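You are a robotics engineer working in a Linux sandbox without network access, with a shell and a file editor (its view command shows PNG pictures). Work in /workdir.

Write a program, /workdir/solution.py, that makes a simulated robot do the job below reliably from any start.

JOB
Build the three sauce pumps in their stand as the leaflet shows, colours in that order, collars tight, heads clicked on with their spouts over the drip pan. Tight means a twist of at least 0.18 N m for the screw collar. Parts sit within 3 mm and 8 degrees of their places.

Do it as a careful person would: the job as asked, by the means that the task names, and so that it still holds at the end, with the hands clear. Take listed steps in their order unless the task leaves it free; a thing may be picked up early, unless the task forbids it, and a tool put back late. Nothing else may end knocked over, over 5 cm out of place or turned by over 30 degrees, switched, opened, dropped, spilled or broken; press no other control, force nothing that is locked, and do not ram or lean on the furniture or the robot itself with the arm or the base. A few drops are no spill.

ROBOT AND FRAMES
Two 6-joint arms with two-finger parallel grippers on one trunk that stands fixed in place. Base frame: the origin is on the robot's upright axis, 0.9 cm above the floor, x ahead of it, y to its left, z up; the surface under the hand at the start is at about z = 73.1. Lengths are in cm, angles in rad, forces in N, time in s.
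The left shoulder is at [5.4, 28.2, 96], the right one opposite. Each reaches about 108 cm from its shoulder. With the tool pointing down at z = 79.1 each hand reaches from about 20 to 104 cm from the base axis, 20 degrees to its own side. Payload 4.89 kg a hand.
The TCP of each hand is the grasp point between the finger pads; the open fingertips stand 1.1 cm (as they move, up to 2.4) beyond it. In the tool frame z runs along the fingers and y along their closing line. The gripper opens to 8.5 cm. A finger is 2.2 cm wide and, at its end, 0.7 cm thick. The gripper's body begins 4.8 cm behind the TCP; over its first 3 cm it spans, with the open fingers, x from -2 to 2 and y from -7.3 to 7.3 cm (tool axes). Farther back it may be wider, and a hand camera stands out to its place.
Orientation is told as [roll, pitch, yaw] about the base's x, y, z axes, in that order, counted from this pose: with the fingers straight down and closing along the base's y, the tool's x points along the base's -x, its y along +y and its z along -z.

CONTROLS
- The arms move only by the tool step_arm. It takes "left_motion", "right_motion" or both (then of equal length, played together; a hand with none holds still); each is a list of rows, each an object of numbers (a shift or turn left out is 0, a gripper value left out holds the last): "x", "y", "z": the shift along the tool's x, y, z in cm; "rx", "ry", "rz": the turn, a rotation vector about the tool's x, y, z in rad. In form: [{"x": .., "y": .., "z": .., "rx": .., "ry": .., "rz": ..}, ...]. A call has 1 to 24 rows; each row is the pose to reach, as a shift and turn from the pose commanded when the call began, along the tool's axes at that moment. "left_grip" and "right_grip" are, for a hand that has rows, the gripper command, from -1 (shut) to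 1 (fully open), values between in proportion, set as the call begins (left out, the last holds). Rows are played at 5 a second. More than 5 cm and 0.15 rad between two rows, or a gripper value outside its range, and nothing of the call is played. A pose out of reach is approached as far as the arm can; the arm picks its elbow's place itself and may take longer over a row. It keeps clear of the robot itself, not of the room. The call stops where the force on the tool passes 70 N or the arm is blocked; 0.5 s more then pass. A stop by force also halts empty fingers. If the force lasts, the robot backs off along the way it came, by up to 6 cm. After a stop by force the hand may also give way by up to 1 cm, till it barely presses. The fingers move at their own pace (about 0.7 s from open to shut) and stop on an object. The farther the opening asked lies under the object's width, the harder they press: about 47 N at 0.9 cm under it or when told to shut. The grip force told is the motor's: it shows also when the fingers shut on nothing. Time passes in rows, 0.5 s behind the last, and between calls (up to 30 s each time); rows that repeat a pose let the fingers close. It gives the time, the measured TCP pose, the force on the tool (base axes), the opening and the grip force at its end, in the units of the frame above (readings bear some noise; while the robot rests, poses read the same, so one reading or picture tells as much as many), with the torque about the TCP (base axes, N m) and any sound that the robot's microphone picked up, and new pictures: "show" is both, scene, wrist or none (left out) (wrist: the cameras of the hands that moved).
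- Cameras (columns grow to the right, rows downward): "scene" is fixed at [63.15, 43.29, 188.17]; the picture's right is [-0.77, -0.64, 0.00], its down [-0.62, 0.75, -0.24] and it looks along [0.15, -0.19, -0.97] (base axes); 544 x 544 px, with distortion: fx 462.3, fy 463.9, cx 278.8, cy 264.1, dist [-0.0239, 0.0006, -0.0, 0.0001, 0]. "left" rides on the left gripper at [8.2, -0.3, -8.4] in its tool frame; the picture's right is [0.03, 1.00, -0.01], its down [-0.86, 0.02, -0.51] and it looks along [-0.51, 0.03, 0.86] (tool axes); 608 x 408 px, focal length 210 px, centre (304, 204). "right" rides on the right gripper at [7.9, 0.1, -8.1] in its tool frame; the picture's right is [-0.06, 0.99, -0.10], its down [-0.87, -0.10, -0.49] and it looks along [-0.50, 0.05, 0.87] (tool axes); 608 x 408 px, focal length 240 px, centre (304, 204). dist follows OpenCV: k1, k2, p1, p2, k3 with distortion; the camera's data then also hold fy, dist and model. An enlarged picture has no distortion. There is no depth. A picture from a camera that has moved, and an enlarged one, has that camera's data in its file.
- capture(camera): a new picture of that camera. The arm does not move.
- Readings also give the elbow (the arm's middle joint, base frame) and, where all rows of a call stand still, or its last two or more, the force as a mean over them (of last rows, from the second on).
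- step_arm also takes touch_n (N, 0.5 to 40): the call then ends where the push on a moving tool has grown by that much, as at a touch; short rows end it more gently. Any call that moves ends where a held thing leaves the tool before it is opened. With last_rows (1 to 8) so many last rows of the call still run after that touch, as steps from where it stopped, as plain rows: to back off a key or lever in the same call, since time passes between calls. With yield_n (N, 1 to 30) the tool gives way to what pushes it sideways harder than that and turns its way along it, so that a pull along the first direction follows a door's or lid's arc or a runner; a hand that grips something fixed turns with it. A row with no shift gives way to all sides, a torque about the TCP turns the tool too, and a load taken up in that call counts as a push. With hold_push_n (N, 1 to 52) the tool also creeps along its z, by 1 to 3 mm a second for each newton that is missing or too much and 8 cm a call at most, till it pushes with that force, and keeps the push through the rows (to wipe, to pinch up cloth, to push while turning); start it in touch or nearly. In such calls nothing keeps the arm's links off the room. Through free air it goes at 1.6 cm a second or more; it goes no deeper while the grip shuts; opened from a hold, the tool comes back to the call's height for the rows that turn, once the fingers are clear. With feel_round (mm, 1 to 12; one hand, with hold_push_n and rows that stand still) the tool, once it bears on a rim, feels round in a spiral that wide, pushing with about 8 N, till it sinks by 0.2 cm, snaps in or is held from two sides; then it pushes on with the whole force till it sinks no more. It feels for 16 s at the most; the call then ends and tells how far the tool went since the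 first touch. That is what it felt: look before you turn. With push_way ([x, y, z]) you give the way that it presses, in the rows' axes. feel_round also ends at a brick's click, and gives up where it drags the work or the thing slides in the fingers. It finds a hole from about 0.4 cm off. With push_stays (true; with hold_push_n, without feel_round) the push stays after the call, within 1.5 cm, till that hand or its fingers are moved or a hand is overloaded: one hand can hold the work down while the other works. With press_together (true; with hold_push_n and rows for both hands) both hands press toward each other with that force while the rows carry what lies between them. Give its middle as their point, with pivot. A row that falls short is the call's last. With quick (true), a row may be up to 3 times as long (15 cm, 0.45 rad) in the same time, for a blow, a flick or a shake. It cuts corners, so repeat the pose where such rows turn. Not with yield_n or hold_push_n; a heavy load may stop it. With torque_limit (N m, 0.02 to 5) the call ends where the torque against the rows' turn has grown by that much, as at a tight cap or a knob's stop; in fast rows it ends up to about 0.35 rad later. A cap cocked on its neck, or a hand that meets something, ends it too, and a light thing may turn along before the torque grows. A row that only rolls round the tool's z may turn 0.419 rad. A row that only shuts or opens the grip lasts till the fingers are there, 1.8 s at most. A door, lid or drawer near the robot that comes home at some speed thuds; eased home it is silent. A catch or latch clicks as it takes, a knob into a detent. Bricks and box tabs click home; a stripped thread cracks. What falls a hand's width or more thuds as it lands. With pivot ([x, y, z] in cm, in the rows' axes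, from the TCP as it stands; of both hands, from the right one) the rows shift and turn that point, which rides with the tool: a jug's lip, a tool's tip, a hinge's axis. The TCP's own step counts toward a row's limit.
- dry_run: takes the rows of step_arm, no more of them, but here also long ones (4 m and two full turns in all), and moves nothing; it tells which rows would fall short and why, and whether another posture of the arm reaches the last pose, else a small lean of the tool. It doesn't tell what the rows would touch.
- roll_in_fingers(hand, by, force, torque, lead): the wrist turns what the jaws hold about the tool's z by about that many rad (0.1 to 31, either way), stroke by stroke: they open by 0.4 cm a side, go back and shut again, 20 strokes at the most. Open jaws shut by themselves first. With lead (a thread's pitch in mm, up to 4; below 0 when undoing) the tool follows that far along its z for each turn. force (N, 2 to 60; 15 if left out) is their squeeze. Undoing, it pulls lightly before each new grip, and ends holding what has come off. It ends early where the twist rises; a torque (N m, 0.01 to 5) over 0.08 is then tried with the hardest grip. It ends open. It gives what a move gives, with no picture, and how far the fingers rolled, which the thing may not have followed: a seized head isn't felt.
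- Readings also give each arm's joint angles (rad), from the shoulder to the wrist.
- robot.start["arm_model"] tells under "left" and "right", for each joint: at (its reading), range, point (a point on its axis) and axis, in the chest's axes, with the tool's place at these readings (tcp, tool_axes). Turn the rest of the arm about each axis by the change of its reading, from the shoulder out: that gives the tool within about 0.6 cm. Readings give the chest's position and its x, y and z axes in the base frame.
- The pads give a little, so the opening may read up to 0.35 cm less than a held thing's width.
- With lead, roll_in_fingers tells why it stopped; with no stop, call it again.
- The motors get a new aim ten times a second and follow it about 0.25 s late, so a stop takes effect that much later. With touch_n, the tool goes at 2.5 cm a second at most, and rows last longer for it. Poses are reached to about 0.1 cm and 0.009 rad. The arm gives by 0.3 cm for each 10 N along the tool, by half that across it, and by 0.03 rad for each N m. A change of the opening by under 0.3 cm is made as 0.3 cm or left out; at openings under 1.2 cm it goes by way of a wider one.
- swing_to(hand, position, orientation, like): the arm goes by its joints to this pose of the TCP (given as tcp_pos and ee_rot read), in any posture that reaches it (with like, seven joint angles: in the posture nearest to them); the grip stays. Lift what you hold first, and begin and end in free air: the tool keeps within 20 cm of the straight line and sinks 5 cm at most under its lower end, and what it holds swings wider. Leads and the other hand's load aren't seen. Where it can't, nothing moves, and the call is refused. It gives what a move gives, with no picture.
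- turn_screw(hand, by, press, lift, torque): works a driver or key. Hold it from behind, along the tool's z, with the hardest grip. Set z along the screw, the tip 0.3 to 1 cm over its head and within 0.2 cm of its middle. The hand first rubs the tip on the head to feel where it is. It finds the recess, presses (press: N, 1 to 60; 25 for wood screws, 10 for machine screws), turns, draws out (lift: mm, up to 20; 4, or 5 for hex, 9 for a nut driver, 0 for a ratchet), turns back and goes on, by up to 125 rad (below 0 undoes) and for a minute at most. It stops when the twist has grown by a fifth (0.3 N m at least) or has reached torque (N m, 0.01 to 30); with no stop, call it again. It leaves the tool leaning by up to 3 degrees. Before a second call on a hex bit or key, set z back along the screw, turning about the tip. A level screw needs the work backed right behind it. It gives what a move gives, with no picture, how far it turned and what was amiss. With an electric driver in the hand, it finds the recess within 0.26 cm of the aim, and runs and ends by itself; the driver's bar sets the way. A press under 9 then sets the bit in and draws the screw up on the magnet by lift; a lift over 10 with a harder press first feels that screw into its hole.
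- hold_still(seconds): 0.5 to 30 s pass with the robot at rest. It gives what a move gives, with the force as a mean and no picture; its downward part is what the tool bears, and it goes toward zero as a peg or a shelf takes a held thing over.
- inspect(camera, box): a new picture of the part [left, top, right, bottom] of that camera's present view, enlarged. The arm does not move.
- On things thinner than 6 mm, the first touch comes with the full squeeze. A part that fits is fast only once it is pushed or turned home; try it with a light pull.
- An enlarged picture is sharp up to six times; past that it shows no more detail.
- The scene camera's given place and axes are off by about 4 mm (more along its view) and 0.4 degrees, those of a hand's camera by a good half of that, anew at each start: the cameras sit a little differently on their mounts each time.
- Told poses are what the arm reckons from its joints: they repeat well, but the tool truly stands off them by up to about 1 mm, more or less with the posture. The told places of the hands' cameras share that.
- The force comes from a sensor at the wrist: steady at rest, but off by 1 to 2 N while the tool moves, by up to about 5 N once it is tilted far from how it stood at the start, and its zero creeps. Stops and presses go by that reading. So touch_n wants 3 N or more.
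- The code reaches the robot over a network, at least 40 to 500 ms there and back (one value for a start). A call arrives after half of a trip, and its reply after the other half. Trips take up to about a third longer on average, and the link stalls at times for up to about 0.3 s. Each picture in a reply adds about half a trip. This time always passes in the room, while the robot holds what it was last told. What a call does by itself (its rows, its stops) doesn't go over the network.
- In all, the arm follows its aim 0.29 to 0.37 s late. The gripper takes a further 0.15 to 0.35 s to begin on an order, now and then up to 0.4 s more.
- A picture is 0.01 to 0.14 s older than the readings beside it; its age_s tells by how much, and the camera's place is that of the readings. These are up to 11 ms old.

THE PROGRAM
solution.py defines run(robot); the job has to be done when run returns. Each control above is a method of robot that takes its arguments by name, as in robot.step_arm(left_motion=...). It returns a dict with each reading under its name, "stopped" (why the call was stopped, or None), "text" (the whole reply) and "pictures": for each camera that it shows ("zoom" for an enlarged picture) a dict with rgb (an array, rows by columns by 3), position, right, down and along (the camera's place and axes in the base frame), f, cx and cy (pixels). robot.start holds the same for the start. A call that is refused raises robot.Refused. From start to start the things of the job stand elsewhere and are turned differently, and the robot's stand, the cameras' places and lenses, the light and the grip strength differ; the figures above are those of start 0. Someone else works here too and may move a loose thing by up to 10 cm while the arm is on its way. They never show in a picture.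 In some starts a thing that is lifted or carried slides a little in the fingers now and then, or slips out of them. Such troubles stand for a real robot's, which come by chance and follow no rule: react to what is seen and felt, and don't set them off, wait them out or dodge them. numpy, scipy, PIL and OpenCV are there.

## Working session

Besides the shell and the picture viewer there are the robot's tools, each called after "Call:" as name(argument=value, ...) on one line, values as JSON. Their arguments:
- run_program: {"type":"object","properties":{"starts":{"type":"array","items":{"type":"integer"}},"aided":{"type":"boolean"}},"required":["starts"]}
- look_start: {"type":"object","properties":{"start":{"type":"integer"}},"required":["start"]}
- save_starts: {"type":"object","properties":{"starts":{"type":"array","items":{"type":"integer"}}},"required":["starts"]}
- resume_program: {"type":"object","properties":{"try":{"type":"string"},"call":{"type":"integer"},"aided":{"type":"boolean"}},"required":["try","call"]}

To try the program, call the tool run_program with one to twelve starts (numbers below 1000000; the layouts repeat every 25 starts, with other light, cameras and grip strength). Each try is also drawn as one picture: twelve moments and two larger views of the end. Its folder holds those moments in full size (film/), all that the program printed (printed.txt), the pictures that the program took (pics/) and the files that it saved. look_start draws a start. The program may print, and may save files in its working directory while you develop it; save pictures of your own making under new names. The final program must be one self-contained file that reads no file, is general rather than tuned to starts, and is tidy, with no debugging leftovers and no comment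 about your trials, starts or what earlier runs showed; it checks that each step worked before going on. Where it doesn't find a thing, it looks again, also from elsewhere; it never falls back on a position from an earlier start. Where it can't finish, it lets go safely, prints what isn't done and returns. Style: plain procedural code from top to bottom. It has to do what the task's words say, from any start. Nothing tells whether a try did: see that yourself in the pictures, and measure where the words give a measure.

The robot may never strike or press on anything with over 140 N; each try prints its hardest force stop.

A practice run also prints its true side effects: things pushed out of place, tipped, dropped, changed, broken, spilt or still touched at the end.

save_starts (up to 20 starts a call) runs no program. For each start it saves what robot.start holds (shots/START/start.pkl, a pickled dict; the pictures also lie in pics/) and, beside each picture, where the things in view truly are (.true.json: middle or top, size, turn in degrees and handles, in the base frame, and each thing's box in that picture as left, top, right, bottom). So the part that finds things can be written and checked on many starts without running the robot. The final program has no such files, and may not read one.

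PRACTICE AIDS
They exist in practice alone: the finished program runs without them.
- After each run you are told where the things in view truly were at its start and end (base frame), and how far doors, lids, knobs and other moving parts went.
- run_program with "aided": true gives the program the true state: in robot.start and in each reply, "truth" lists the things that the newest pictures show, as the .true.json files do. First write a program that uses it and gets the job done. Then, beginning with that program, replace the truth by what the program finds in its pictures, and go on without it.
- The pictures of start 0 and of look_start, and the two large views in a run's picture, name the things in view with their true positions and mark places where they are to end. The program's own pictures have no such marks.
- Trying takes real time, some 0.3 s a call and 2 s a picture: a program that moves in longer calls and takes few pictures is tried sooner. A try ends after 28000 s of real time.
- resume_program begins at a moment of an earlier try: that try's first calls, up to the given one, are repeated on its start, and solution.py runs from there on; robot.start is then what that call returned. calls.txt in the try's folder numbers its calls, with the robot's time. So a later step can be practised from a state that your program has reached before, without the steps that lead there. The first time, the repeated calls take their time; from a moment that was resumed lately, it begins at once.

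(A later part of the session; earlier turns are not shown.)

```bash
cd /workdir && cat src/60_look.py; cat src/z_log.py src/x1.py
```

```text
# ----------------------------------------------------------------------------
# Looking: the survey, the leaflet, and finding a thing again
# ----------------------------------------------------------------------------

COUNTS = {"bottle": 3, "pan": 1, "stand": 1, "rack": 1, "head": 3, "collar": 3}


def around(point, reach):
    return point[0] - reach, point[0] + reach, point[1] - reach, point[1] + reach


def snap(hand, points=None):
    """A picture from a hand's camera: its whole view, or enlarged around these points."""
    if points is not None:
        size = np.array(hand.lens.rgb.shape[1::-1])
        seen = apply(inverse(hand.tool @ hand.mount), points)
        pixels = np.clip(pixels_of(hand.lens, seen), 0, size)
        half = size / 2 * max(((np.ptp(pixels, axis=0) + 24) / size).max(), 0.22)
        if half[0] < 0.45 * size[0]:
            middle = np.clip((pixels.min(axis=0) + pixels.max(axis=0)) / 2, half, size - half)
            part = [int(value) for value in (*(middle - half), *(middle + half))]
            reply = hand.robot.inspect(camera=hand.name, box=part)
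            return make_picture(hand, reply["pictures"]["zoom"])
    return make_picture(hand, hand.robot.capture(camera=hand.name)["pictures"][hand.name])


def look_at(world, point, radius, distance=28.0, hands=None, earlier=(), slants=(0.15, 0.4, 0.7)):
    """Take a picture of what lies round a point, from a clear side unlike the earlier ones."""
    views = np.array([shift(*point) @ heading @ spin(y=slant) @ roll @ spin(y=0.3) @ DOWN
                      for heading in turns(12) for slant in slants for roll in turns(12)])
    tree = obstacles(world.things)
    best = (np.inf, None, None)
    for hand in hands or world.hands:
        tools = views @ shift(*-hand.mount[:3, 3] - distance * spin(y=-0.3)[:3, 2])
        eyes = (tools @ hand.mount)[:, :3, 3]
        sights = np.linspace(point + 3 * unit(eyes - point), eyes, 20, axis=1)
        cost = (effort(hand, tools) + 0.02 * np.linalg.norm(tools[:, :3, 3] - hand.aim[:3, 3], axis=1)
                + 2 * ramp(tree.query(sights, distance_upper_bound=2)[0].min(axis=1), 2, 0))
        for picture in earlier:
            camera = camera_of(picture)
            cost += 2 * ramp(unit(eyes - point) @ unit(camera[:3, 3] - point), 0.85, 1)
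            cost += 1.5 * ramp(tools[:, :3, 1] @ picture.tool[:3, 1], -0.5, 1)
        cost[np.min(clearance(world, tree, hand, tools, gripper_balls(OPEN)), axis=0) < 2] = np.inf
        if cost.min() < best[0]:
            best = (cost.min(), hand, tools[cost.argmin()])
    _, hand, tool = best
    if hand is None:
        if distance > 55:
            raise RuntimeError("no hand gets a view of the place")
        return look_at(world, point, radius, distance + 10, hands, earlier, slants)
    take_turn(world, hand)
    travel(world, hand, tool, OPEN)
    return snap(hand, point + radius * np.concatenate([np.eye(3), -np.eye(3)]))


def sweep(world, rows):
    """Pictures of the whole table from high above it; rows are (x, z, tilt) of the tool."""
    pictures = []
    for hand, stations in zip(world.hands, ([68, 43, 18], [-32, -6])):
        for x, z, tilt in rows:
            for y in stations:
                if not move(hand, shift(x, y, z) @ spin(y=-tilt) @ DOWN, opening=OPEN):
                    raise RuntimeError(f"the {hand.name} arm was stopped in its survey")
                pictures.append(snap(hand))
            stations.reverse()
        move(hand, rest_pose(hand))
    return pictures


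def place_camera(hand):
    """Find where the camera sits on the hand, by the open fingers in its picture."""
    pads = SimpleNamespace(shape=pads_shape(hand.opening), pose=hand.tool, tint="any", parts=[])
    picture = snap(hand, apply(hand.tool, pads.shape.corners))
    picture.free[:] = 1
    told = hand.mount
    if fit(pads, [picture], play=FIXED, doubt=0.3, mount=(0.3, 0.3, 0.3, 0, 0, 0)) < 0.4:
        hand.mount = told


def find_table(world, pictures):
    """Get a first idea of the table's height, as that at which a bottle fits best."""
    trials = []
    for world.table in np.arange(71.5, 77, 1.0):
        for pose in candidates(world, "bottle", pictures, BENCH, 2):
            bottle = new_thing(world, "bottle", pose)
            share = match(world, bottle, pictures, play=UPRIGHT, growth=0.03, doubt=0.6)
            trials.append((share, bottle.pose[2, 3], bottle.shape.scale))
    share, world.table, world.scale = max(trials, default=(0, None, world.scale))
    return share > 0.45


def calibrate(world, hand, thing):
    """Trim the camera's axes, the table's height and the set's scale by four views of a thing."""
    for _ in range(3):
        pictures = []
        for distance in (34, 27, 31, 27):
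            pictures.append(look_at(world, middle_of(thing), min(thing.shape.size + 3, 13),
                                    distance, [hand], pictures))
        if all(still_there(world, thing, [picture], 0.3) for picture in pictures):
            break
        find_again(world, thing)
    else:
        raise RuntimeError(f"the {thing.kind} can't be measured")
    match(world, thing, pictures, play=UPRIGHT, growth=0.02, mount=CAMERA_PLAY)
    rise = shift(z=thing.pose[2, 3] - world.table)
    world.table, world.scale = thing.pose[2, 3], thing.shape.scale
    for other in without(world.things, thing, *all_of(world, "leaflet")):
        other.shape, other.pose = sized(other.shape, world.scale), rise @ other.pose


def looks(world, point, radius, count=2, **how):
    """Pictures of a place from several sides, by one hand."""
    pictures = [look_at(world, point, radius, **how)]
    while len(pictures) < count:
        pictures.append(look_at(world, point, radius, hands=[pictures[0].hand], earlier=pictures, **how))
    return pictures


def all_over():
    """Places (x, y) whose surroundings cover the bench."""
    return [np.array([x, y]) for x in np.arange(BENCH[0] + 12, BENCH[1] - 10, 19)
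            for y in np.arange(BENCH[2] + 14, BENCH[3], 28)]


def find_all(world, kind, count, pictures, area=BENCH, hue=None):
    """Find so many things of a kind; look closer where there is doubt, and at last everywhere."""
    found, hunches = search(world, kind, pictures, count, area, hue)
    hunches += [apply(rack.pose, (0, y, 1)) for rack in all_of(world, "rack") for y in (6, 12)]
    hunches += [np.append(spot, world.table) for spot in all_over()]
    for point in hunches:
        if len(found) < count:
            closer = looks(world, point, 15)
            found += search(world, kind, closer, count - len(found), around(point, 18), hue)[0]
    if len(found) < count:
        raise RuntimeError(f"a {kind} was not found")
    return found


def name_colours(world, parts, pictures):
    """Tell three coloured parts apart, by a closer look if need be."""
    hues = [hue_of(colours_of(world, part, pictures)) for part in parts]
    if not by_hue(hues):
        hues = [hue_of(colours_of(world, part, looks(world, middle_of(part), 12)))
                for part in parts]
    if not by_hue(hues):
        raise RuntimeError(f"the colours of the {parts[0].kind}s can't be told apart")
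    for part, hue, name in zip(parts, hues, by_hue(hues)):
        part.hue, part.colour = hue, name


def best_block(world, pictures, area):
    """The likeliest block with its three name plates, and how well the worst of them fits."""
    best = (0.0, None)
    for pose in candidates(world, "plates", pictures, area, 8):
        plates = new_thing(world, "plates", pose)
        fit(plates, pictures, world.things)
        block = new_thing(world, "block", plates.pose)
        block.parts = [new_thing(world, "plate", block.pose @ shift(0, y * world.scale, 0.53))
                       for y in SLOTS]
        trial = among(world, world.things + family(block))
        share = min([match(trial, plate, pictures) for plate in 2 * block.parts][3:])
        if share > best[0]:
            best = (share, block)
    return best


def find_plates(world, pictures):
    """Find the block with the name plates, and confirm it by a closer look."""
    block = best_block(world, pictures, BENCH)[1]
    for spot in ([block.pose[:2, 3]] * 2 if block else []) + all_over():
        closer = looks(world, np.append(spot, world.table + 3), 12, 3)
        share, block = best_block(world, closer, around(spot, 15))
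        if share > 0.42:
            world.things += family(block)
            plates, block.parts = block.parts, []
            refit(block, closer, world.things, IN_PLACE)
            block.parts = plates
            return name_colours(world, plates, closer)
    raise RuntimeError("the name plates were not found")


def survey(world):
    """Find everything on the table, and tell the coloured parts apart."""
    for hand in world.hands:
        move(hand, shift(z=max(108 - hand.aim[2, 3], 0)) @ hand.aim, opening=OPEN)
        move(hand, rest_pose(hand))
        place_camera(hand)
    pictures = sweep(world, [(68, 110, 0.0), (86, 108, 0.25)])
    if not find_table(world, pictures):
        pictures += sweep(world, [(60, 106, 0.0), (76, 106, 0.0)])
        if not find_table(world, pictures):
            raise RuntimeError("the table with the parts was not found")
    leaflet = find_all(world, "leaflet", 1, pictures)
    for hand, kind in zip(world.hands[::-1], ("head", "bottle")):
        calibrate(world, hand, min(find_all(world, kind, 2, pictures),
                                   key=lambda thing: apart(thing.pose, rest_pose(hand))[0]))
    world.things = leaflet
    for kind, count in COUNTS.items():
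        found = find_all(world, kind, count, pictures)
        if kind in ("bottle", "head"):
            name_colours(world, found, pictures)
        if kind == "rack":
            rack = found[0]
            rack.parts = [new_thing(world, "plunger", rack.pose @ shift(x * world.scale, 0, 0.48))
                          for x in RACK_HOLES]
            world.things += rack.parts
    find_plates(world, pictures)
    find_all(world, "barrel", 3, pictures)


def read_leaflet(world):
    """The colours from left to right, as the view from above and the bottles' step agree."""
    leaflet = all_of(world, "leaflet")[0]
    panels = ([(14.1, 7.5), (16.4, 7.5), (18.7, 7.5)], [(7.1, 21.2), (8.8, 20.6), (10.5, 20.0)])
    patch = np.mgrid[-0.5:0.6:0.1, -0.5:0.6:0.1, 0:1].reshape(3, -1).T
    pictures, readings = [], []
    for _ in range(4):
        point = apply(leaflet.pose @ SHEET, (12, 13, 0))
        pictures.append(look_at(world, point, 15, 38, earlier=pictures))
        match(world, leaflet, pictures[-1:])
        for panel in panels:
            pixels, weights = sightings(pictures[-1], np.array(
                [apply(leaflet.pose, leaflet.shape.scale * apply(SHEET @ shift(x, y), patch))
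                 for x, y in panel]))
            order = weights.min() > 0 and by_hue([*map(hue_of, sample(pictures[-1].colours, pixels))])
            if order and order in readings:
                return order
            readings.append(order)
    raise RuntimeError("the leaflet could not be read")


def still_there(world, thing, pictures, enough=0.4):
    """Bring the known pose of a thing up to date; tell whether it is seen there."""
    before = thing.pose
    level = np.abs(before[2, :3]).max() > 0.9999
    share = refit(thing, pictures, world.things, ON_TABLE if level else LOOSE)
    if share * colouring(world, thing, pictures) > enough:
        if level:
            keep_level(thing, before)
        return True
    place(thing, before)
    return False


def rate_poses(world, thing, poses, pictures):
    """Fit a thing from each of these poses; give (share, pose) for the fits that could be true."""
    rated = []
    for pose in poses:
        if thing.kind == "pan" and pose[2, 2] < 0:
            pose = pose @ shift(*2 * thing.shape.middle) @ DOWN
        place(thing, pose)
        share = match(world, thing, pictures, play=FREE, doubt=0.3)
        if share > 0.3 and lowest(thing, thing.pose) > world.table - 0.4 and not overlaps(world, thing):
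            rated.append((share, thing.pose))
    return rated


def turn_name_up(world, plate, pictures):
    """Make the pose of a plate agree with its lettering, which runs along its upper edge."""
    band = np.mgrid[-2:2.01:0.1, 0:1, 2.7:3.61:0.1].reshape(3, -1).T * world.scale
    poses = [plate.pose, plate.pose @ shift(z=4.2 * world.scale) @ spin(y=math.pi)]
    flicker = np.zeros(2)
    for picture in pictures:
        facing = abs(unit(camera_of(picture)[:3, 3] - middle_of(plate)) @ plate.pose[:3, 1])
        pixels, weights = sightings(picture, np.array([apply(pose, band) for pose in poses]))
        slopes = np.linalg.norm([sample(slope, pixels) for slope in picture.slopes], axis=(0, 3))
        flicker += facing * np.median(slopes * weights, axis=1)
    place(plate, poses[flicker.argmax()])


def glimpses(world, thing, guesses, pictures, area):
    """The (share, pose) of each place in an area where a thing may lie, the likeliest first."""
    trial, rest = twin(thing), among(world, without(world.things, *family(thing)))
    scene = among(world, rest.things + family(trial))
    poses = guesses + nooks(world, thing) + candidates(rest, thing.kind, pictures, area, 20)
    rated, distinct = rate_poses(scene, trial, poses, pictures), []
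    if thing.kind in STEPS and all(share < 0.7 for share, _ in rated):
        rated += rate_poses(scene, trial, tumbled(rest, thing.kind, pictures, area, 20), pictures)
    for share, pose in sorted(rated, key=lambda pair: -pair[0]):
        if all(length(apply(pose - other, thing.shape.middle)) > 4 for _, other in distinct):
            distinct.append((share, pose))
    return distinct


def locate(world, thing, guesses, pictures, area):
    """Find a thing in an area, however it lies, and confirm that by a closer look."""
    for _, pose in glimpses(world, thing, guesses, pictures, area)[:3]:
        trial = twin(thing)
        place(trial, pose)
        closer = looks(among(world, without(world.things, thing) + family(trial)),
                       middle_of(trial), thing.shape.size + 2, 3, distance=24)
        for share, better in glimpses(world, thing, [pose], closer, around(middle_of(trial), 4)):
            if share > 0.4:
                place(thing, better)
                if thing.kind == "plate":
                    turn_name_up(world, thing, closer)
                settle(world, thing)
                return True
    return False


def find_again(world, thing, guesses=()):
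    """Search for a thing that may have moved: where it was, along its way, and then all over."""
    guesses = [thing.pose, *guesses]
    spots = [apply(pose, thing.shape.middle)[:2] for pose in guesses]
    for spot in spots + sorted(all_over(), key=lambda spot: length(spot - spots[0])):
        pictures = looks(among(world, without(world.things, thing)),
                         np.append(spot, world.table + 3), 18, 3, distance=32)
        for holder in world.things:
            if (holder.pump is None and any(part is thing for part in holder.parts)
                    and not still_there(world, holder, pictures)):
                return find_again(world, holder)
        detach(world, thing)
        if locate(world, thing, guesses, pictures, around(spot, 22)):
            return None
    raise RuntimeError(f"a {thing.kind} is lost")

# ---- development harness: logging, overlays, checkpoints (never part of the final file) ----
import pickle, time, os, traceback
np.set_printoptions(suppress=True, linewidth=200, precision=2)
_D = SimpleNamespace(calls=0, clock=0, log=None, world=None, n=0, raw=[], depth=0)
def LOG(*a):
    print('%d@%.0f' % (_D.calls, _D.clock), *a, file=_D.log, flush=True)
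def _p(T):
    return '%s t%.0f y%.0f' % (T[:3, 3].round(2), math.degrees(math.acos(np.clip(T[2, 2], -1, 1))), math.degrees(yaw_of(T)))
def _nm(t): return getattr(t, 'kind', 'pads') + ((getattr(t, 'colour', None) or '')[:1].upper())
class _Robot:
    def __init__(s, r): s.r = r; s.start = r.start; s.Refused = r.Refused
    def __getattr__(s, n):
        def call(**k):
            r = getattr(s.r, n)(**k); _D.calls += 1; _D.clock = r.get('clock', _D.clock); _D.last = r
            if n not in ('capture', 'inspect'):
                ex = [l for l in r['text'].split('\n') if not l.startswith(('left_', 'right_', 'chest', 'clock', 'left joints', 'right joints'))]
                h = k.get('hand') or ('left' if 'left_motion' in k else 'right')
                g = {a: b for a, b in k.items() if not a.endswith(('_motion', '_grip'))}
                ex = [l for l in ex if 'as much as was asked' not in l]
                if ex: LOG('   ~', g, r[h + '_tcp_pos'], 'F', r[h + '_contact_force'], 'M', r[h + '_ft_torque'], 'w', r[h + '_grip_width'], ' | '.join(ex))
            return r
        return call
def _wrap(name, after=None, before=None):
    f = globals().get(name)
    if not f: return
    def g(*a, **k):
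        b = before(*a, **k) if before else None
        t0 = time.process_time(); r = f(*a, **k); _D.dt = time.process_time() - t0
        if after: after(r, b, *a, **k)
        return r
    globals()[name] = g
def _pic(r, b, hand, shot):
    r.call = _D.calls
    _D.raw.append(dict(call=_D.calls, hand=hand.name, tool=hand.tool, w=hand.opening, mount=hand.mount, **{k: shot[k] for k in ('f', 'cx', 'cy')}))
def _refit(r, b, thing, pictures, others, play, pivot=None):
    _D.depth -= 1; _fit(r, b, thing, pictures, others, pivot=pivot, play=play)
def _fit(r, b, thing, pictures, others=(), *a, **k):
    if _D.depth: return
    d = apply(thing.pose, thing.shape.middle) - apply(b, thing.shape.middle)
    if k.get('pivot') is not None: d = d @ k['pivot'][:3, :3]
    LOG('  held' if k.get('pivot') is not None else '  seat' if k.get('play') is SEATED else '  fit', _nm(thing), '%.2f' % r, 'd', d.round(2), '%.1fdeg' % math.degrees(apart(b, thing.pose)[1]), _p(thing.pose), *(['hue %.2f/%.2f' % (hue_of(colours_of(_D.world, thing, pictures)), thing.hue)] if getattr(thing, 'hue', None) is not None else []))
    _D.raw.append(dict(fit=_nm(thing), calls=[p.call for p in pictures], pose=thing.pose, before=b, scale=thing.shape.scale, mount=pictures[0].hand.mount, share=r, held=k.get('pivot') is not None, play=k.get('play'), others=[(o.kind, o.pose) for o in others if o is not thing]))
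    for pic in pictures[-2:]:
      if not hasattr(pic, 'drawn'): pic.drawn = (255 * (pic.rgb / 255.) ** .75).astype(np.uint8)
      v = edges_in_view(thing, pic, others)
      for (x, y), rim in zip(v.pixels, v.rim): cv2.circle(pic.drawn, (int(x * 16), int(y * 16)), 12, (0, 255, 0) if rim else (0, 160, 255), -1, cv2.LINE_AA, 4)
      cv2.imwrite('o%03d.jpg' % pic.call, pic.drawn[..., ::-1], [cv2.IMWRITE_JPEG_QUALITY, 80])
def _in(*a, **k): _D.depth += 1
def _searched(r, b, world, kind, pictures, *a, **k):
    s = [(_p(t.pose), round(match(world, t, pictures, play=FIXED, doubt=.03), 2)) for t in r[0]]; _D.depth -= 1
    LOG('search', kind, '%.0fs' % _D.dt, *s, ('doubt', r[1]) if r[1] else '')
def _table(r, b, world, *a): _D.depth -= 1; LOG('table', r, world.table, world.scale)
def _plan(r, b, world, thing, *a, **k):
    LOG('PLAN', _nm(thing), '%.0fs' % _D.dt, _p(thing.pose), *((r.hand.name, 'w%.1f' % r.grip.width, 'take', _p(thing.pose @ r.grip.pose), 'leave', _p(r.goal @ r.grip.pose), '' if r.final else 'VIA') if r else ['NONE']))
def CHECK(world, tag):
    strip = lambda o, bad: {k: v for k, v in vars(o).items() if k not in bad}
    pickle.dump(dict(calls=_D.calls, world=strip(world, ('hands', 'things')), hands=[strip(h, ('robot', 'lens', 'reply')) for h in world.hands],
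                     things=[dict(strip(t, ('shape',)), scale=t.shape.scale, parts=[[o is p for o in world.things].index(True) for p in t.parts]) for t in world.things]), open('c%03d.pkl' % _D.calls, 'wb'))
    LOG('== checkpoint', tag)
def RESTORE(robot, path):
    c = pickle.load(open(path, 'rb')); _D.calls = c['calls']; world = new_world(robot); vars(world).update(c['world'])
    for h, d in zip(world.hands, c['hands']): vars(h).update(d)
    for d in c['things']: world.things.append(SimpleNamespace(shape=sized(design(d['kind']), d.pop('scale')), **d))
    for t in world.things: t.parts = [world.things[i] for i in t.parts]
    return world
_wrap('refit', _refit, lambda t, *a, **k: (_in(), t.pose)[1])
_wrap('make_picture', _pic); _wrap('fit', _fit, lambda t, *a, **k: t.pose); _wrap('search', _searched, _in); _wrap('find_table', _table, _in); _wrap('plan_move', _plan)
def _bb(r, b, *a): _D.depth -= 1; LOG('block %.2f' % r[0], r[1] and _p(r[1].pose))
def _bp(r, b, w, t, poses, pics, area):
    _D.depth -= 1; LOG('  glimpses', ['%.2f' % s for s, _ in r]); u = twin(t); place(u, r[0][1] if r else t.pose); _fit(r[0][0] if r else 0, u.pose, u, pics, without(w.things, t))
_wrap('best_block', _bb, _in); _wrap('glimpses', _bp, _in)
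_wrap('turn_name_up', lambda r, b, w, t, p: LOG('  name up', t.pose[:3, 2]))
_wrap('read_leaflet', lambda r, b, w: LOG('order', r)); _wrap('building_site', lambda r, b, w: LOG('site', _p(r)))
_wrap('calibrate', lambda r, b, w, h, t: LOG('CAL', h.name, t.kind, 'table %.2f scale %.4f' % (w.table, w.scale), (h.mount @ inverse(b))[:3, 3], turn_of(h.mount @ inverse(b)) * 1e3), lambda w, h, t: h.mount)
def print(*a, _print=print, **k):
    _print(*a, **k) if k else LOG('PRINT', *a)
_wrap('grasp', lambda r, b, w, h, t, g: LOG('  grasped w %.2f/%.2f' % (h.opening, g.width)))
_wrap('lower_in', lambda r, b, w, h, t: LOG('  lowered', _nm(h.load), '%.2f' % height_of(w, h.load)))
_wrap('push', lambda r, b, h, f, **k: LOG('  pushed', f, k or '', '%.2f' % height_of(_D.world, h.load), 'F%.0f' % h.force[2], 'clicks', h.clicks))
def _chk(w, kind='stand'):
    h = w.hands[1]; move(h, h.aim); CHECK(w, kind)
_wrap('do_step', None, _chk); _wrap('set_stand', None, _chk)
_wrap('find_again', lambda r, b, w, t, *a: LOG('found again', _nm(t), _p(t.pose)), lambda w, t, *a: LOG('FIND AGAIN', _nm(t)))
_wrap('new_world', lambda r, b, *a: setattr(_D, 'world', r))
_run = run
def run(robot):
    _D.log = open('log.txt', 'w')
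    try: _run(_Robot(robot))
    except Exception: LOG('CRASH', ' < '.join('%s:%d' % (f.name, f.lineno) for f in traceback.extract_tb(__import__('sys').exc_info()[2])[::-1] if f.name != 'g'), traceback.format_exc().split('\n')[-2])
    finally: pickle.dump(_D.raw, open('raw.pkl', 'wb')); LOG('cpu %.0f' % time.process_time())

# dev: let go of loads at random moments of a carry
_R = SimpleNamespace(rng=None, n={}, p=0.45)
_travel0, _play0 = travel, play
def travel(world, hand, goal, opening=None):
    global play
    if _R.rng is None: _R.rng = np.random.default_rng(int(hand.robot.start['left_tcp_pos'][0] * 1000 + world.table * 1e4))
    L = hand.load
    if L and L.kind not in ('stand', 'rack') and apart(hand.aim, goal)[0] > 5 and not _R.n.get(id(L)) and _R.rng.random() < _R.p:
        _R.n[id(L)] = 1
        def play(hand, poses, opening=None):
            k = max(2, int(len(poses) * _R.rng.random() ** 1.3) - 2)
            _play0(hand, poses[:k]); LOG('DROP', _nm(L), '%d/%d' % (k, len(poses)), _p(L.pose), 'h%.1f' % (lowest(L, L.pose) - world.table))
            hand.load = None; _play0(hand, poses[k:k + 4], min(hand.width + 1.5, OPEN)); place(L, hand.tool @ hand.hold)
            raise Mishap('dropped')
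    try: return _travel0(world, hand, goal, opening)
    finally: play = _play0
```

```bash
cd /workdir && cat lg.sh sm.py ov.py t12.py t13.py; ls runs/016_start50 | head -30; tail -25 runs/016_start50/log.txt | cut -c1-200
```

```text
#!/bin/sh
# lg.sh RUN from-call [grep -v pattern]
awk -v a=${2:-0} -F@ '$1+0>=a' /workdir/runs/$1/log.txt | grep -v "${3:-pads}" | sed -E "s/'push_way': \[[^]]*\]//; s/stopped in row ([0-9]+) \((left|right) hand\)/r\1/; s/the force on the tool changed by as much as was asked/touch/; s/; the commanded pose.*//; s/ +/ /g; s/'//g; s/\[ /[/g" | cut -c1-${W:-220}
import sys,glob,re
for d in sorted(glob.glob(f'runs/{sys.argv[1]}_start*')):
    out=[];n=0
    for l in open(d+'/log.txt'):
        c=l.split('@')[0]
        if 'DROP' in l: n+=1; last=c+'D'+l.split()[2]
        elif 'PRINT dropped' in l: pass
        elif 'PRINT' in l or 'CRASH' in l:
            t=re.sub(r'^\S+ (PRINT )?(the |a )?|; trying again|\n','',l).replace('is not where it was seen','unseen').replace('fingers met something on their way to the','met').replace('fingers did not get the','missed').replace(' out of the fingers','').replace('is askew in the fingers','askew')
            t=t[:28] if t.startswith('Not') else t[:230]
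            if out and out[-1][1]==t: out[-1][2]+=1
            else: out.append([c,t,1])
    print(d[9:],f'({n} drops)',' | '.join(f'{c} {t}'+(f' x{k}' if k>1 else '') for c,t,k in out[:14]))
# python3 ov.py run cols scale call... : montage of overlay (or raw) pictures by call number
import sys,os,glob,pickle,mont
def files(run):
    R=[r for r in pickle.load(open(f'/workdir/runs/{run}/raw.pkl','rb')) if 'call' in r]
    F=sorted(glob.glob(f'/workdir/runs/{run}/pics/*.png'),key=lambda f:int(os.path.basename(f).split('_')[0]))
    return {r['call']:(f,r) for r,f in zip(R,F[len(F)-len(R):])}
if __name__=='__main__':
    out=[]
    if os.path.exists('tmp/a.png'): os.remove('tmp/a.png')
    for a in sys.argv[3:]:
        if '_' in a: run=a; F=files(run); continue
        c=min(F,key=lambda c:abs(c-int(a.rstrip('r')))); o=f'runs/{run}/o{c:03d}.jpg'
        out.append(o if os.path.exists(o) and not a.endswith('r') else F[c][0])
    mont.mont(out,'tmp/a.png',int(sys.argv[1]),float(sys.argv[2]))
# offline replay of the first looks of find_again episodes
from dev import *
import sys,re
def world_from(run,r):
    c=[f for f in sorted(glob.glob(f'runs/{run}/c*.pkl')) if int(f[-7:-4])<r['calls'][0]][-1]
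    c=pickle.load(open(c,'rb')); w=SimpleNamespace(**c['world']); w.scale=r['scale']
    t,w.things=rebuild(r); S=stand_of(w)
    for o in w.things:
        p=apply(inverse(S.pose),o.pose[:3,3])
        if o.kind in STEPS and abs(p[0])<11 and abs(p[1])<7: o.pump=int(round(p[0]/7.7))+1
    same=[d for d in c['things'] if d['kind']==t.kind and (d['colour'] or ' ')[0].upper()==r['fit'][-1]]
    t.hue=same[0]['hue'] if same else None; t.pump=0 if t.kind in STEPS else None
    w.hands=[SimpleNamespace(name=n,side=s,load=None,opening=8.5) for n,s in (('left',1),('right',-1))]
    return w,t
if __name__=='__main__':
  for a in sys.argv[1:]:
    run,*only=a.split(':')
    R,pics,F=replay(run); log=open(f'runs/{run}/log.txt').read()
    for c0 in map(int,only or re.findall(r'(\d+)@\d+ FIND AGAIN',log)):
        r=next(r for r in R if len(r['calls'])==3 and r['calls'][0]>c0 and r['play'] is None)
        w,t=world_from(run,r); P=pics(r['calls'],r['mount'])
        spot=np.mean([apply(camera_of(p),unit(np.append((np.array([304,204])-p.centre)/p.f,1))*32) for p in P],0); t0=time.time()
        g=glimpses(w,t,[],P,around(spot,22)); end=re.search(r'found again \w+ (.*)',log[log.index('\n%d@'%r['calls'][-1]):])
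        print(run[4:],c0,r['fit'],*['%.2f %s t%.0f'%(s,p[:3,3].round(1),math.degrees(math.acos(p[2,2]))) for s,p in g[:3]],'%.0fs'%(time.time()-t0),'| was',end and re.sub(' +',' ',end[1]),flush=True)
from t12 import *
import sim
run='015_start3'; R,pics,F=replay(run); r=R[-1]; w,t=world_from(run,r); t.pose=r['pose']; settle(w,t); w.things.append(t); t.pump=1
print(t.pose.round(2),w.table,lowest(t,t.pose))
cv2.imwrite('tmp/a.png',np.hstack([overlay(p,[t],w.things)[...,::-1] for p in pics(r['calls'],r['mount'])]))
g=grips_of(t)
for name,th in (('all',without(w.things,t)),('norack',[o for o in without(w.things,t) if o.kind!='rack' and (o.kind!='plunger' or o.pump is not None)]),('none',all_of(w,'leaflet'))):
    c=grip_costs(w,g,[t.pose],obstacles(th)); print(name,np.isfinite(c).sum(axis=2),c.min())
c060.pkl
c107.pkl
c180.pkl
c223.pkl
c296.pkl
c408.pkl
c582.pkl
c773.pkl
calls.txt
film
film.png
log.txt
o005.jpg
o008.jpg
o032.jpg
o034.jpg
o037.jpg
o039.jpg
o042.jpg
o044.jpg
o047.jpg
o049.jpg
o053.jpg
o056.jpg
o059.jpg
o063.jpg
o069.jpg
o075.jpg
o081.jpg
o088.jpg
877@2747   glimpses []
877@2747   fit plunger 0.00 d [0. 0. 0.] 0.0deg [84.14 28.59 83.55] t0 y150
885@2774   glimpses []
885@2774   fit plunger 0.00 d [0. 0. 0.] 0.0deg [84.14 28.59 83.55] t0 y150
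892@2799   glimpses []
892@2799   fit plunger 0.00 d [0. 0. 0.] 0.0deg [84.14 28.59 83.55] t0 y150
900@2825   glimpses ['0.33']
900@2825   fit plunger 0.33 d [0. 0. 0.] 0.0deg [111.22   8.17  77.37] t83 y-6
908@2851   glimpses []
908@2851   fit plunger 0.00 d [0. 0. 0.] 0.0deg [84.14 28.59 83.55] t0 y150
916@2878   glimpses []
916@2878   fit plunger 0.00 d [0. 0. 0.] 0.0deg [84.14 28.59 83.55] t0 y150
923@2901   glimpses []
923@2901   fit plunger 0.00 d [0. 0. 0.] 0.0deg [84.14 28.59 83.55] t0 y150
931@2927   glimpses []
931@2927   fit plunger 0.00 d [0. 0. 0.] 0.0deg [84.14 28.59 83.55] t0 y150
940@2955   glimpses []
940@2955   fit plunger 0.00 d [0. 0. 0.] 0.0deg [84.14 28.59 83.55] t0 y150
947@2978   glimpses []
947@2978   fit plunger 0.00 d [0. 0. 0.] 0.0deg [84.14 28.59 83.55] t0 y150
954@3001   glimpses []
954@3001   fit plunger 0.00 d [0. 0. 0.] 0.0deg [84.14 28.59 83.55] t0 y150
954@3001 PRINT a plunger is lost
955@3011 PRINT Not done: the step with the plunger; the step with the collar; the step with the head; the last check; clearing the hands
955@3011 cpu 689
```

```bash
cd /workdir && grep -n "DROP\|FIND AGAIN\|PRINT" runs/016_start50/log.txt | tail -12 | cut -c1-150; ./lg.sh 016_start50 408 | head -40
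```

```text
217:417@1201 PRINT dropped; trying again
218:419@1205 FIND AGAIN plunger
263:580@1778 PRINT a plunger is lost
289:617@1883 PRINT a plunger is not home; trying again
290:617@1883 FIND AGAIN stand
300:646@1974 FIND AGAIN plunger
335:771@2404 PRINT a plunger is lost
340:777@2423 PRINT a plunger is not home; trying again
341:777@2423 FIND AGAIN stand
355:821@2555 FIND AGAIN plunger
392:954@3001 PRINT a plunger is lost
393:955@3011 PRINT Not done: the step with the plunger; the step with the collar; the step with the head; the last check; clearing the hands
408@1175 == checkpoint plunger
408@1175 PLAN plunger 4s [88.73 29.01 73.52] t0 y-180 left w1.2 take [88.73 29.01 81.3 ] t180 y-90 leave [75.28 27.8 90.42] t180 y-180 
411@1187 fit plunger 0.90 d [-0.16 -0.1 0. ] 0.5deg [88.57 28.91 73.52] t0 y179
414@1196 grasped w 1.17/1.16
416@1199 DROP plunger 2/16 [87.44 28.82 78.59] t0 y172 h5.5
417@1201 PRINT dropped; trying again
419@1205 FIND AGAIN plunger
426@1221 glimpses []
426@1221 fit plunger 0.00 d [0. 0. 0.] 0.0deg [84.14 28.59 83.55] t0 y150
433@1249 glimpses [0.32]
433@1249 fit plunger 0.32 d [0. 0. 0.] 0.0deg [75.32 27.91 85.5 ] t1 y-89
440@1273 glimpses []
440@1273 fit plunger 0.00 d [0. 0. 0.] 0.0deg [84.14 28.59 83.55] t0 y150
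447@1298 glimpses [0.35]
447@1298 fit plunger 0.35 d [0. 0. 0.] 0.0deg [87.9 29.12 73.9 ] t0 y180
454@1326 glimpses [0.34]
454@1326 fit plunger 0.34 d [0. 0. 0.] 0.0deg [75.63 27.47 85.3 ] t2 y-90
461@1350 glimpses []
461@1350 fit plunger 0.00 d [0. 0. 0.] 0.0deg [84.14 28.59 83.55] t0 y150
468@1376 glimpses [0.36]
468@1376 fit plunger 0.36 d [0. 0. 0.] 0.0deg [75.62 27.75 83.47] t1 y-90
475@1402 glimpses [0.31]
475@1402 fit plunger 0.31 d [0. 0. 0.] 0.0deg [68.9 20.35 83.21] t48 y40
482@1429 glimpses []
482@1429 fit plunger 0.00 d [0. 0. 0.] 0.0deg [84.14 28.59 83.55] t0 y150
489@1453 glimpses []
489@1453 fit plunger 0.00 d [0. 0. 0.] 0.0deg [84.14 28.59 83.55] t0 y150
496@1478 glimpses []
496@1478 fit plunger 0.00 d [0. 0. 0.] 0.0deg [84.14 28.59 83.55] t0 y150
503@1504 glimpses []
503@1504 fit plunger 0.00 d [0. 0. 0.] 0.0deg [84.14 28.59 83.55] t0 y150
511@1531 glimpses []
511@1531 fit plunger 0.00 d [0. 0. 0.] 0.0deg [84.14 28.59 83.55] t0 y150
518@1557 glimpses []
518@1557 fit plunger 0.00 d [0. 0. 0.] 0.0deg [84.14 28.59 83.55] t0 y150
526@1584 glimpses [0.39]
526@1584 fit plunger 0.39 d [0. 0. 0.] 0.0deg [110.3 2.87 78.53] t109 y116
534@1613 glimpses []
534@1613 fit plunger 0.00 d [0. 0. 0.] 0.0deg [84.14 28.59 83.55] t0 y150
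542@1641 glimpses []
```

```bash
cd /workdir && python3 ov.py 3 0.8 016_start50 421r 424r 426r
```

```text
(no output)
```

View /workdir/tmp/a.png

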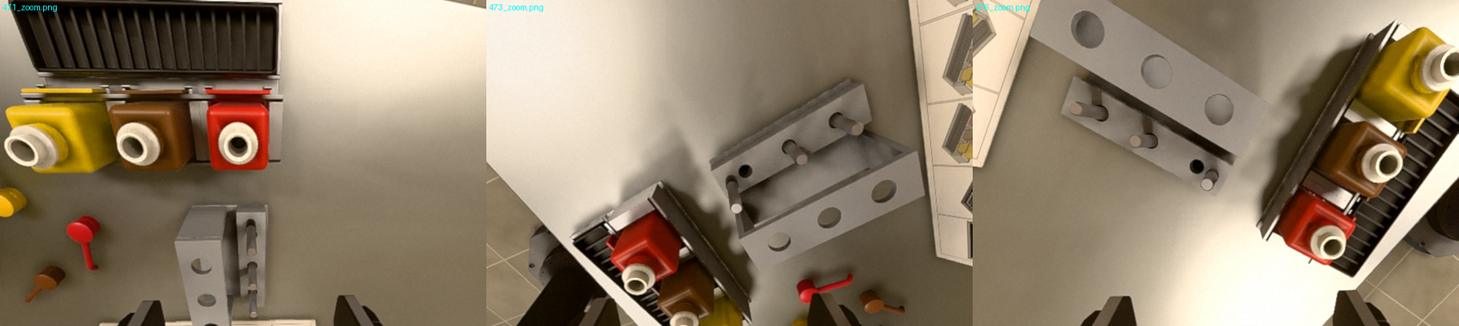

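```bash
cd /workdir && for s in 51 55 58 9; do echo == $s; grep "DROP\|FIND AGAIN\|PRINT\|found again\|PLAN" runs/016_start$s/log.txt | sed -E 's/ +/ /g' | awk '/DROP/{n=NR} {a[NR]=$0} END{for(i=n-1;i<=NR&&i<n+12;i++)print a[i]}' | cut -c1-170; done
```

```text
== 51
316@948 PLAN barrel 3s [65.17 62.43 73.67] t83 y18 left w2.0 take [68.77 51.06 76.25] t142 y108 leave [86.23 25.95 87.58] t135 y-177 
323@970 DROP barrel 11/24 [66.65 35.58 77.12] t46 y62 h3.6
324@972 PRINT dropped; trying again
326@976 FIND AGAIN barrel
361@1107 found again barrel [106.98 25.37 81.07] t132 y-98
361@1107 PLAN barrel 16s [106.98 25.37 81.07] t132 y-98 NONE
361@1107 PLAN barrel 14s [106.98 25.37 81.07] t132 y-98 NONE
361@1107 PLAN barrel 15s [106.98 25.37 81.07] t132 y-98 NONE
361@1107 PLAN barrel 15s [106.98 25.37 81.07] t132 y-98 NONE
361@1107 PLAN barrel 14s [106.98 25.37 81.07] t132 y-98 NONE
361@1107 PLAN barrel 14s [106.98 25.37 81.07] t132 y-98 NONE
361@1107 PLAN barrel 14s [106.98 25.37 81.07] t132 y-98 NONE
361@1107 PLAN barrel 14s [106.98 25.37 81.07] t132 y-98 NONE
== 55
60@192 PLAN pan 0s [77.78 25.67 73.66] t0 y96 left w5.1 take [77.74 26.01 76.31] t165 y96 leave [85.7 -3.83 76.31] t165 y150 
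68@221 DROP pan 6/21 [79.81 14.18 79.67] t2 y109 h5.5
69@222 PRINT dropped; trying again
71@227 FIND AGAIN pan
85@278 found again pan [79.95 12.19 76.67] t26 y-56
85@278 PLAN pan 0s [79.95 12.19 76.67] t26 y-56 left w5.1 take [80.73 12.91 79.12] t157 y-62 leave [85.7 -3.83 76.31] t165 y150 
88@296 PRINT the pan is not where it was seen; trying again
90@301 FIND AGAIN pan
104@348 found again pan [80.35 12.55 74.8 ] t18 y-58
104@348 PLAN pan 0s [80.35 12.55 74.8 ] t18 y-58 right w0.2 take [81.27 13.2 79.22] t162 y122 leave [84.77 -1.87 77.5 ] t180 y-150 
108@367 PRINT the pan is not where it was seen; trying again
110@371 FIND AGAIN pan
269@935 PRINT a pan is lost
== 58
413@1338 PLAN plateY 0s [ 88.66 -17.21 75.11] t0 y76 right w5.6 take [ 88.67 -17.21 79.74] t180 y166 leave [71.91 8.52 81.57] t180 y-180 
420@1355 DROP plateY 2/21 [ 87.68 -16.42 79.65] t0 y76 h5.0
421@1356 PRINT dropped; trying again
423@1361 FIND AGAIN plateY
437@1401 found again plateY [ 85.71 -19.64 74.74] t90 y-92
437@1401 PLAN plateY 0s [ 85.71 -19.64 74.74] t90 y-92 right w5.6 take [ 82.13 -19.54 76.8 ] t150 y178 leave [69.85 8.5 80.53] t120 y0 
457@1457 PLAN pan 0s [ 72.97 -12.91 76.17] t44 y-170 right w0.2 take [ 72.8 -12.01 80.5 ] t136 y10 leave [65.43 15.96 79.03] t180 y-90 
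459@1461 PRINT the pan is not where it was seen; trying again
461@1466 FIND AGAIN pan
476@1513 found again pan [ 72.97 -12.91 76.23] t45 y-170
476@1513 PLAN pan 0s [ 72.97 -12.91 76.23] t45 y-170 right w0.2 take [ 72.77 -11.92 80.54] t135 y10 leave [65.43 15.96 79.03] t180 y-90 
478@1526 PRINT the pan is not where it was seen; trying again
480@1530 FIND AGAIN pan
== 9
259@955 PLAN plateR 0s [ 94.42 -21.54 75.15] t0 y76 right w5.6 take [ 94.08 -21.45 79.76] t165 y166 leave [77.61 10.5 81.6 ] t165 y-180 
266@974 DROP plateR 2/24 [ 92.52 -20.34 81.07] t1 y77 h6.4
267@976 PRINT dropped; trying again
269@981 FIND AGAIN plateR
283@1031 found again plateR [ 84.97 -16.03 74.76] t90 y-180
283@1031 PLAN plateR 0s [ 84.97 -16.03 74.76] t90 y-180 left w5.6 take [ 84.95 -12. 76.7 ] t135 y-90 leave [76.03 10.49 81.02] t135 y-180 
301@1092 PRINT a plate is not home; trying again
301@1092 FIND AGAIN stand
382@1425 found again stand [77.95 18.08 74.62] t0 y-90
382@1425 FIND AGAIN plateB
396@1505 found again plateB [ 88.92 -18.28 76.19] t1 y77
396@1505 PLAN plateB 0s [ 88.92 -18.28 76.19] t1 y77 right w5.6 take [ 88.18 -18.14 80.66] t149 y167 leave [77.18 25.6 81.47] t150 y-180 
410@1569 FIND AGAIN plateY
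```

```bash
cd /workdir && python3 ov.py 4 0.6 016_start55 81 85 88 104 016_start58 459 471 474 476 016_start9 297 301 303 308; ./lg.sh 016_start55 78 | head -12;  ./lg.sh 016_start9 283 | head -24
```

```text
78@244 glimpses [0.50]
78@244 fit pan 0.50 d [0. 0. 0.] 0.0deg [74.63 20.76 73.78] t1 y122
85@278 glimpses [0.51]
85@278 fit pan 0.51 d [0. 0. 0.] 0.0deg [79.95 12.19 76.67] t26 y-56
85@278 found again pan [79.95 12.19 76.67] t26 y-56
85@278 PLAN pan 0s [79.95 12.19 76.67] t26 y-56 left w5.1 take [80.73 12.91 79.12] t157 y-62 leave [85.7 -3.83 76.31] t165 y150 
88@296 fit pan 0.33 d [2.06 -3.22 -0.2 ] 2.4deg [81.96 8.98 76.48] t27 y-57
88@296 PRINT the pan is not where it was seen; trying again
90@301 ~ {} [84.38, 14.67, 88.61] F [-1.2, 0.0, -0.9] M [-0.07, -0.12, 0.08] w 8.51 left hand out of reach, approached as far as the arm can: row 4 (row 4: joint 3 at its end (1 is at the shoulder); short by 1.6 cm and 0
90@301 FIND AGAIN pan
97@321 glimpses [0.45, 0.38]
97@321 fit pan 0.45 d [0. 0. 0.] 0.0deg [80. 12.17 75.55] t24 y-56
283@1031 glimpses [0.87]
283@1031 fit plateR 0.87 d [0. 0. 0.] 0.0deg [84.95 -12.09 74.59] t89 y0 hue 0.09/0.11
283@1031 name up [-0.01 1. -0.02]
283@1031 found again plateR [84.97 -16.03 74.76] t90 y-180
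283@1031 PLAN plateR 0s [84.97 -16.03 74.76] t90 y-180 left w5.6 take [84.95 -12. 76.7 ] t135 y-90 leave [76.03 10.49 81.02] t135 y-180 
286@1045 fit plateR 0.95 d [-0.01 -0.07 -0.12] 0.3deg [84.96 -16.1 74.63] t90 y-179 hue 0.07/0.11
289@1056 grasped w 5.65/5.64
292@1064 held plateR 0.94 d [-0.1 0.02 0.13] 0.7deg [78.11 10.46 81.57] t1 y91 hue 0.01/0.11
292@1064 fit stand 0.77 d [-0.02 -0.07 -0.06] 0.3deg [77.98 17.94 74.56] t0 y-89
293@1070 lowered plateR 1.52
294@1075 ~ {hold_push_n: 5, , feel_round: 2} [75.85, 10.54, 81.06] F [0.6, 1.4, 1.6] M [-0.13, 0.13, -0.22] w 5.65 the left tool went since the first touch: [0.03, 0.16, -1.52] | r8: it sank and bears again, or is held f
294@1075 pushed 5 {feel_round: 2} 0.02 F2 clicks 0
295@1078 pushed 5 0.02 F5 clicks 0
301@1092 seat plateR 0.64 d [0.05 0.09 -0.05] 0.2deg [78.04 10.52 76.94] t0 y90 hue 0.09/0.11
301@1092 seat plateB 0.05 d [0.04 -0.03 -0.03] 0.5deg [77.86 25.42 76.96] t0 y-90 hue nan/0.53
301@1092 seat plateY 0.04 d [-0.06 -0. -0.06] 0.4deg [77.84 17.94 76.93] t0 y-89 hue nan/0.82
301@1092 PRINT a plate is not home; trying again
301@1092 FIND AGAIN stand
308@1115 glimpses []
308@1115 fit stand 0.00 d [0. 0. 0.] 0.0deg [77.98 17.94 74.62] t0 y-89
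315@1143 glimpses [0.65, 0.45]
315@1143 fit stand 0.65 d [0. 0. 0.] 0.0deg [78.1 17.91 74.51] t1 y-90
322@1181 glimpses []
322@1181 fit stand 0.00 d [0. 0. 0.] 0.0deg [77.98 17.94 74.62] t0 y-89
```

View /workdir/tmp/a.png

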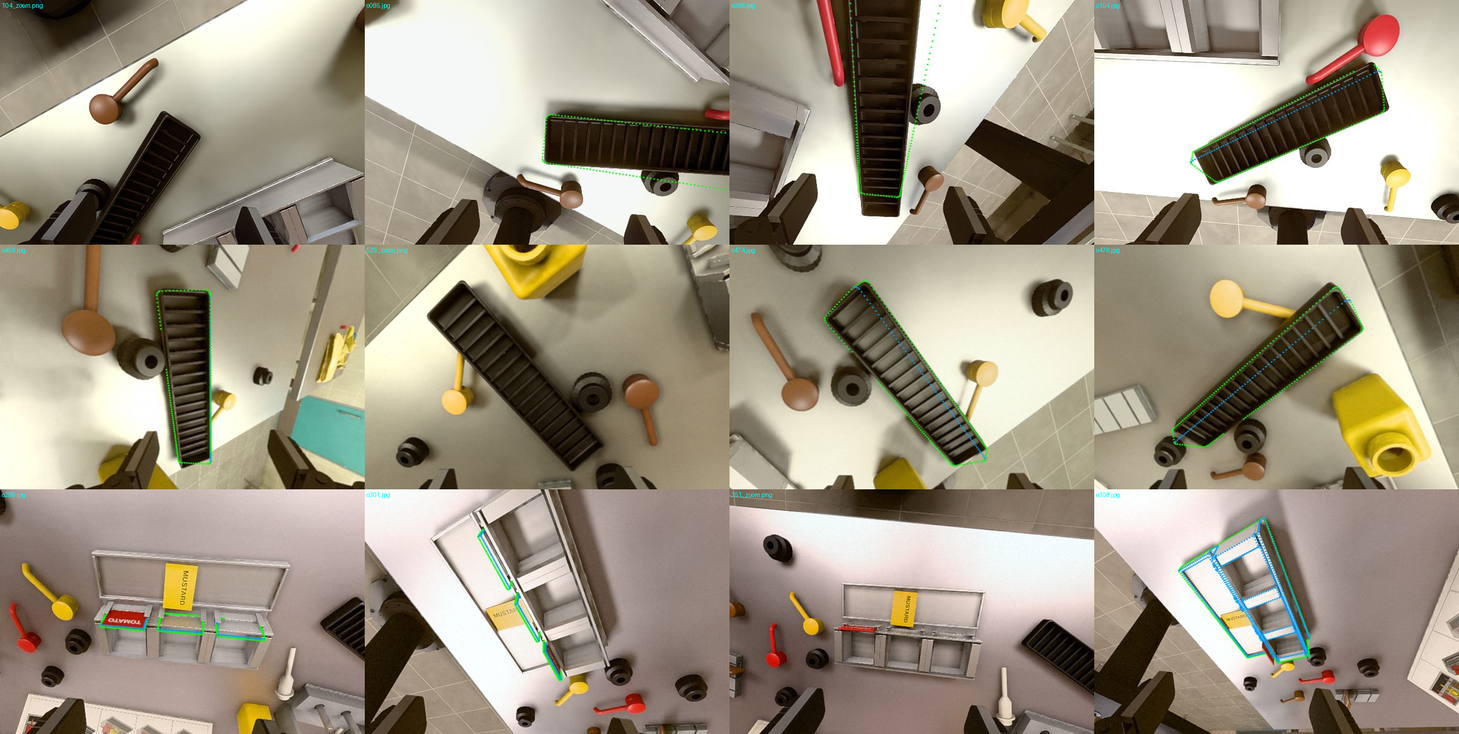

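```bash
cd /workdir && W=150 ./lg.sh 016_start58 60 "glimpses" | grep -i "pan" | head -24; echo; W=150 ./lg.sh 016_start9 150 "glimpses" | grep -i "plateY\|PRINT" | head -14
```

```text
96@299 PLAN pan 0s [69.16 15.49 74.64] t0 y115 right w4.8 take [69.16 15.49 77.31] t180 y-65 leave [84. -26. 77.31] t180 y150 
99@319 fit pan 0.88 d [-0.01 -0.06 -0. ] 0.3deg [69.15 15.43 74.64] t0 y115
104@335 DROP pan 16/28 [74.7 -14. 80.2] t1 y29 h5.5
107@341 FIND AGAIN pan
114@358 fit pan 0.64 d [0. 0. 0.] 0.0deg [73. -12.87 76.17] t43 y-170
121@381 fit pan 0.48 d [0. 0. 0.] 0.0deg [73. -12.9 76.33] t44 y-170
121@381 found again pan [73. -12.9 76.33] t44 y-170
121@381 PLAN pan 0s [73. -12.9 76.33] t44 y-170 right w0.2 take [72.78 -11.97 80.63] t136 y10 leave [85.16 -23.99 78.39] t180 y150 
123@392 fit pan 0.43 d [-0.05 -0.19 -0.4 ] 4.7deg [72.99 -13.12 75.98] t48 y-168
126@402 PRINT the fingers did not get the pan; trying again
128@406 FIND AGAIN pan
136@429 fit pan 0.53 d [0. 0. 0.] 0.0deg [73.01 -12.94 76.29] t43 y-170
143@452 fit pan 0.48 d [0. 0. 0.] 0.0deg [72.95 -12.83 76.44] t50 y-170
143@452 found again pan [72.95 -12.83 76.44] t50 y-170
143@452 PLAN pan 0s [72.95 -12.83 76.44] t50 y-170 right w0.2 take [72.74 -11.43 80.62] t130 y10 leave [85.16 -23.99 78.39] t180 y150 
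145@464 fit pan 0.34 d [-0.19 0.04 -0.08] 2.3deg [72.8 -12.79 76.37] t51 y-168
145@464 PRINT the pan is not where it was seen; trying again
147@468 FIND AGAIN pan
155@491 fit pan 0.63 d [0. 0. 0.] 0.0deg [72.95 -12.96 75.92] t44 y-170
162@514 fit pan 0.48 d [0. 0. 0.] 0.0deg [72.99 -12.9 76.2 ] t44 y-170
162@514 found again pan [72.99 -12.9 76.2 ] t44 y-170
162@514 PLAN pan 0s [72.99 -12.9 76.2 ] t44 y-170 right w0.2 take [72.83 -11.99 80.5 ] t136 y10 leave [85.16 -23.99 78.39] t180 y150 
164@526 fit pan 0.44 d [-0.03 -0.21 -0.3 ] 3.7deg [73. -13.14 75.93] t47 y-169
167@536 PRINT the fingers did not get the pan; trying again

155@524 PRINT the stand is not where it was seen; trying again
215@721 PRINT dropped; trying again
231@785 PRINT the plate cant be reached
233@822 PLAN plateY 0s [88.02 -19.97 75.15] t0 y76 right w5.6 take [86.37 -19.56 79.55] t150 y166 leave [76.21 18.01 81.39] t150 y-180 
235@827 fit plateY 0.82 d [-0.02 0.03 -0.03] 0.8deg [88. -19.94 75.12] t0 y77 hue 0.92/0.82
240@846 DROP plateY 21/26 [76.55 14.23 82.06] t0 y89 h7.4
241@848 PRINT dropped; trying again
243@853 FIND AGAIN plateY
250@872 fit plateY 0.80 d [0. 0. 0.] 0.0deg [74.37 15.36 75.98] t92 y-1 hue 0.90/0.82
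257@917 fit plateY 0.82 d [0. 0. 0.] 0.0deg [74.4 15.36 75.83] t90 y-1 hue 0.85/0.82
257@917 found again plateY [74.4 15.36 75.83] t90 y-1
257@917 PLAN plateY 18s [74.4 15.36 75.83] t90 y-1 NONE
257@917 PLAN plateY 17s [74.4 15.36 75.83] t90 y-1 NONE
257@917 PLAN plateY 17s [74.4 15.36 75.83] t90 y-1 NONE
```

```bash
cd /workdir && for d in runs/0*_start*; do [ -f $d/log.txt ] && awk -v d=${d#runs/} '/grasped/{n++} /PRINT.*slipped/{printf "%s:%s#%d ", d, $4, n}' $d/log.txt; done; echo; sed -n '124,127p' runs/016_start58/calls.txt | cut -c1-260; cat runs/016_start58/printed.txt | head -5
```

```text
014_start0:plate#3 014_start1:barrel#10 014_start1:head#23 014_start2:pan#6 014_start5:barrel#10 015_start3:barrel#13 015_start8:pan#6 015_start8:plunger#20 016_start10:plate#8 016_start50:pan#7 016_start53:plate#4 016_start53:pan#12 016_start53:barrel#19 016_start53:barrel#20 016_start53:head#44 016_start56:head#31 016_start9:head#3 
124 395.5 s step_arm
125 399.2 s step_arm
126 401.7 s step_arm
127 404.2 s step_arm
```

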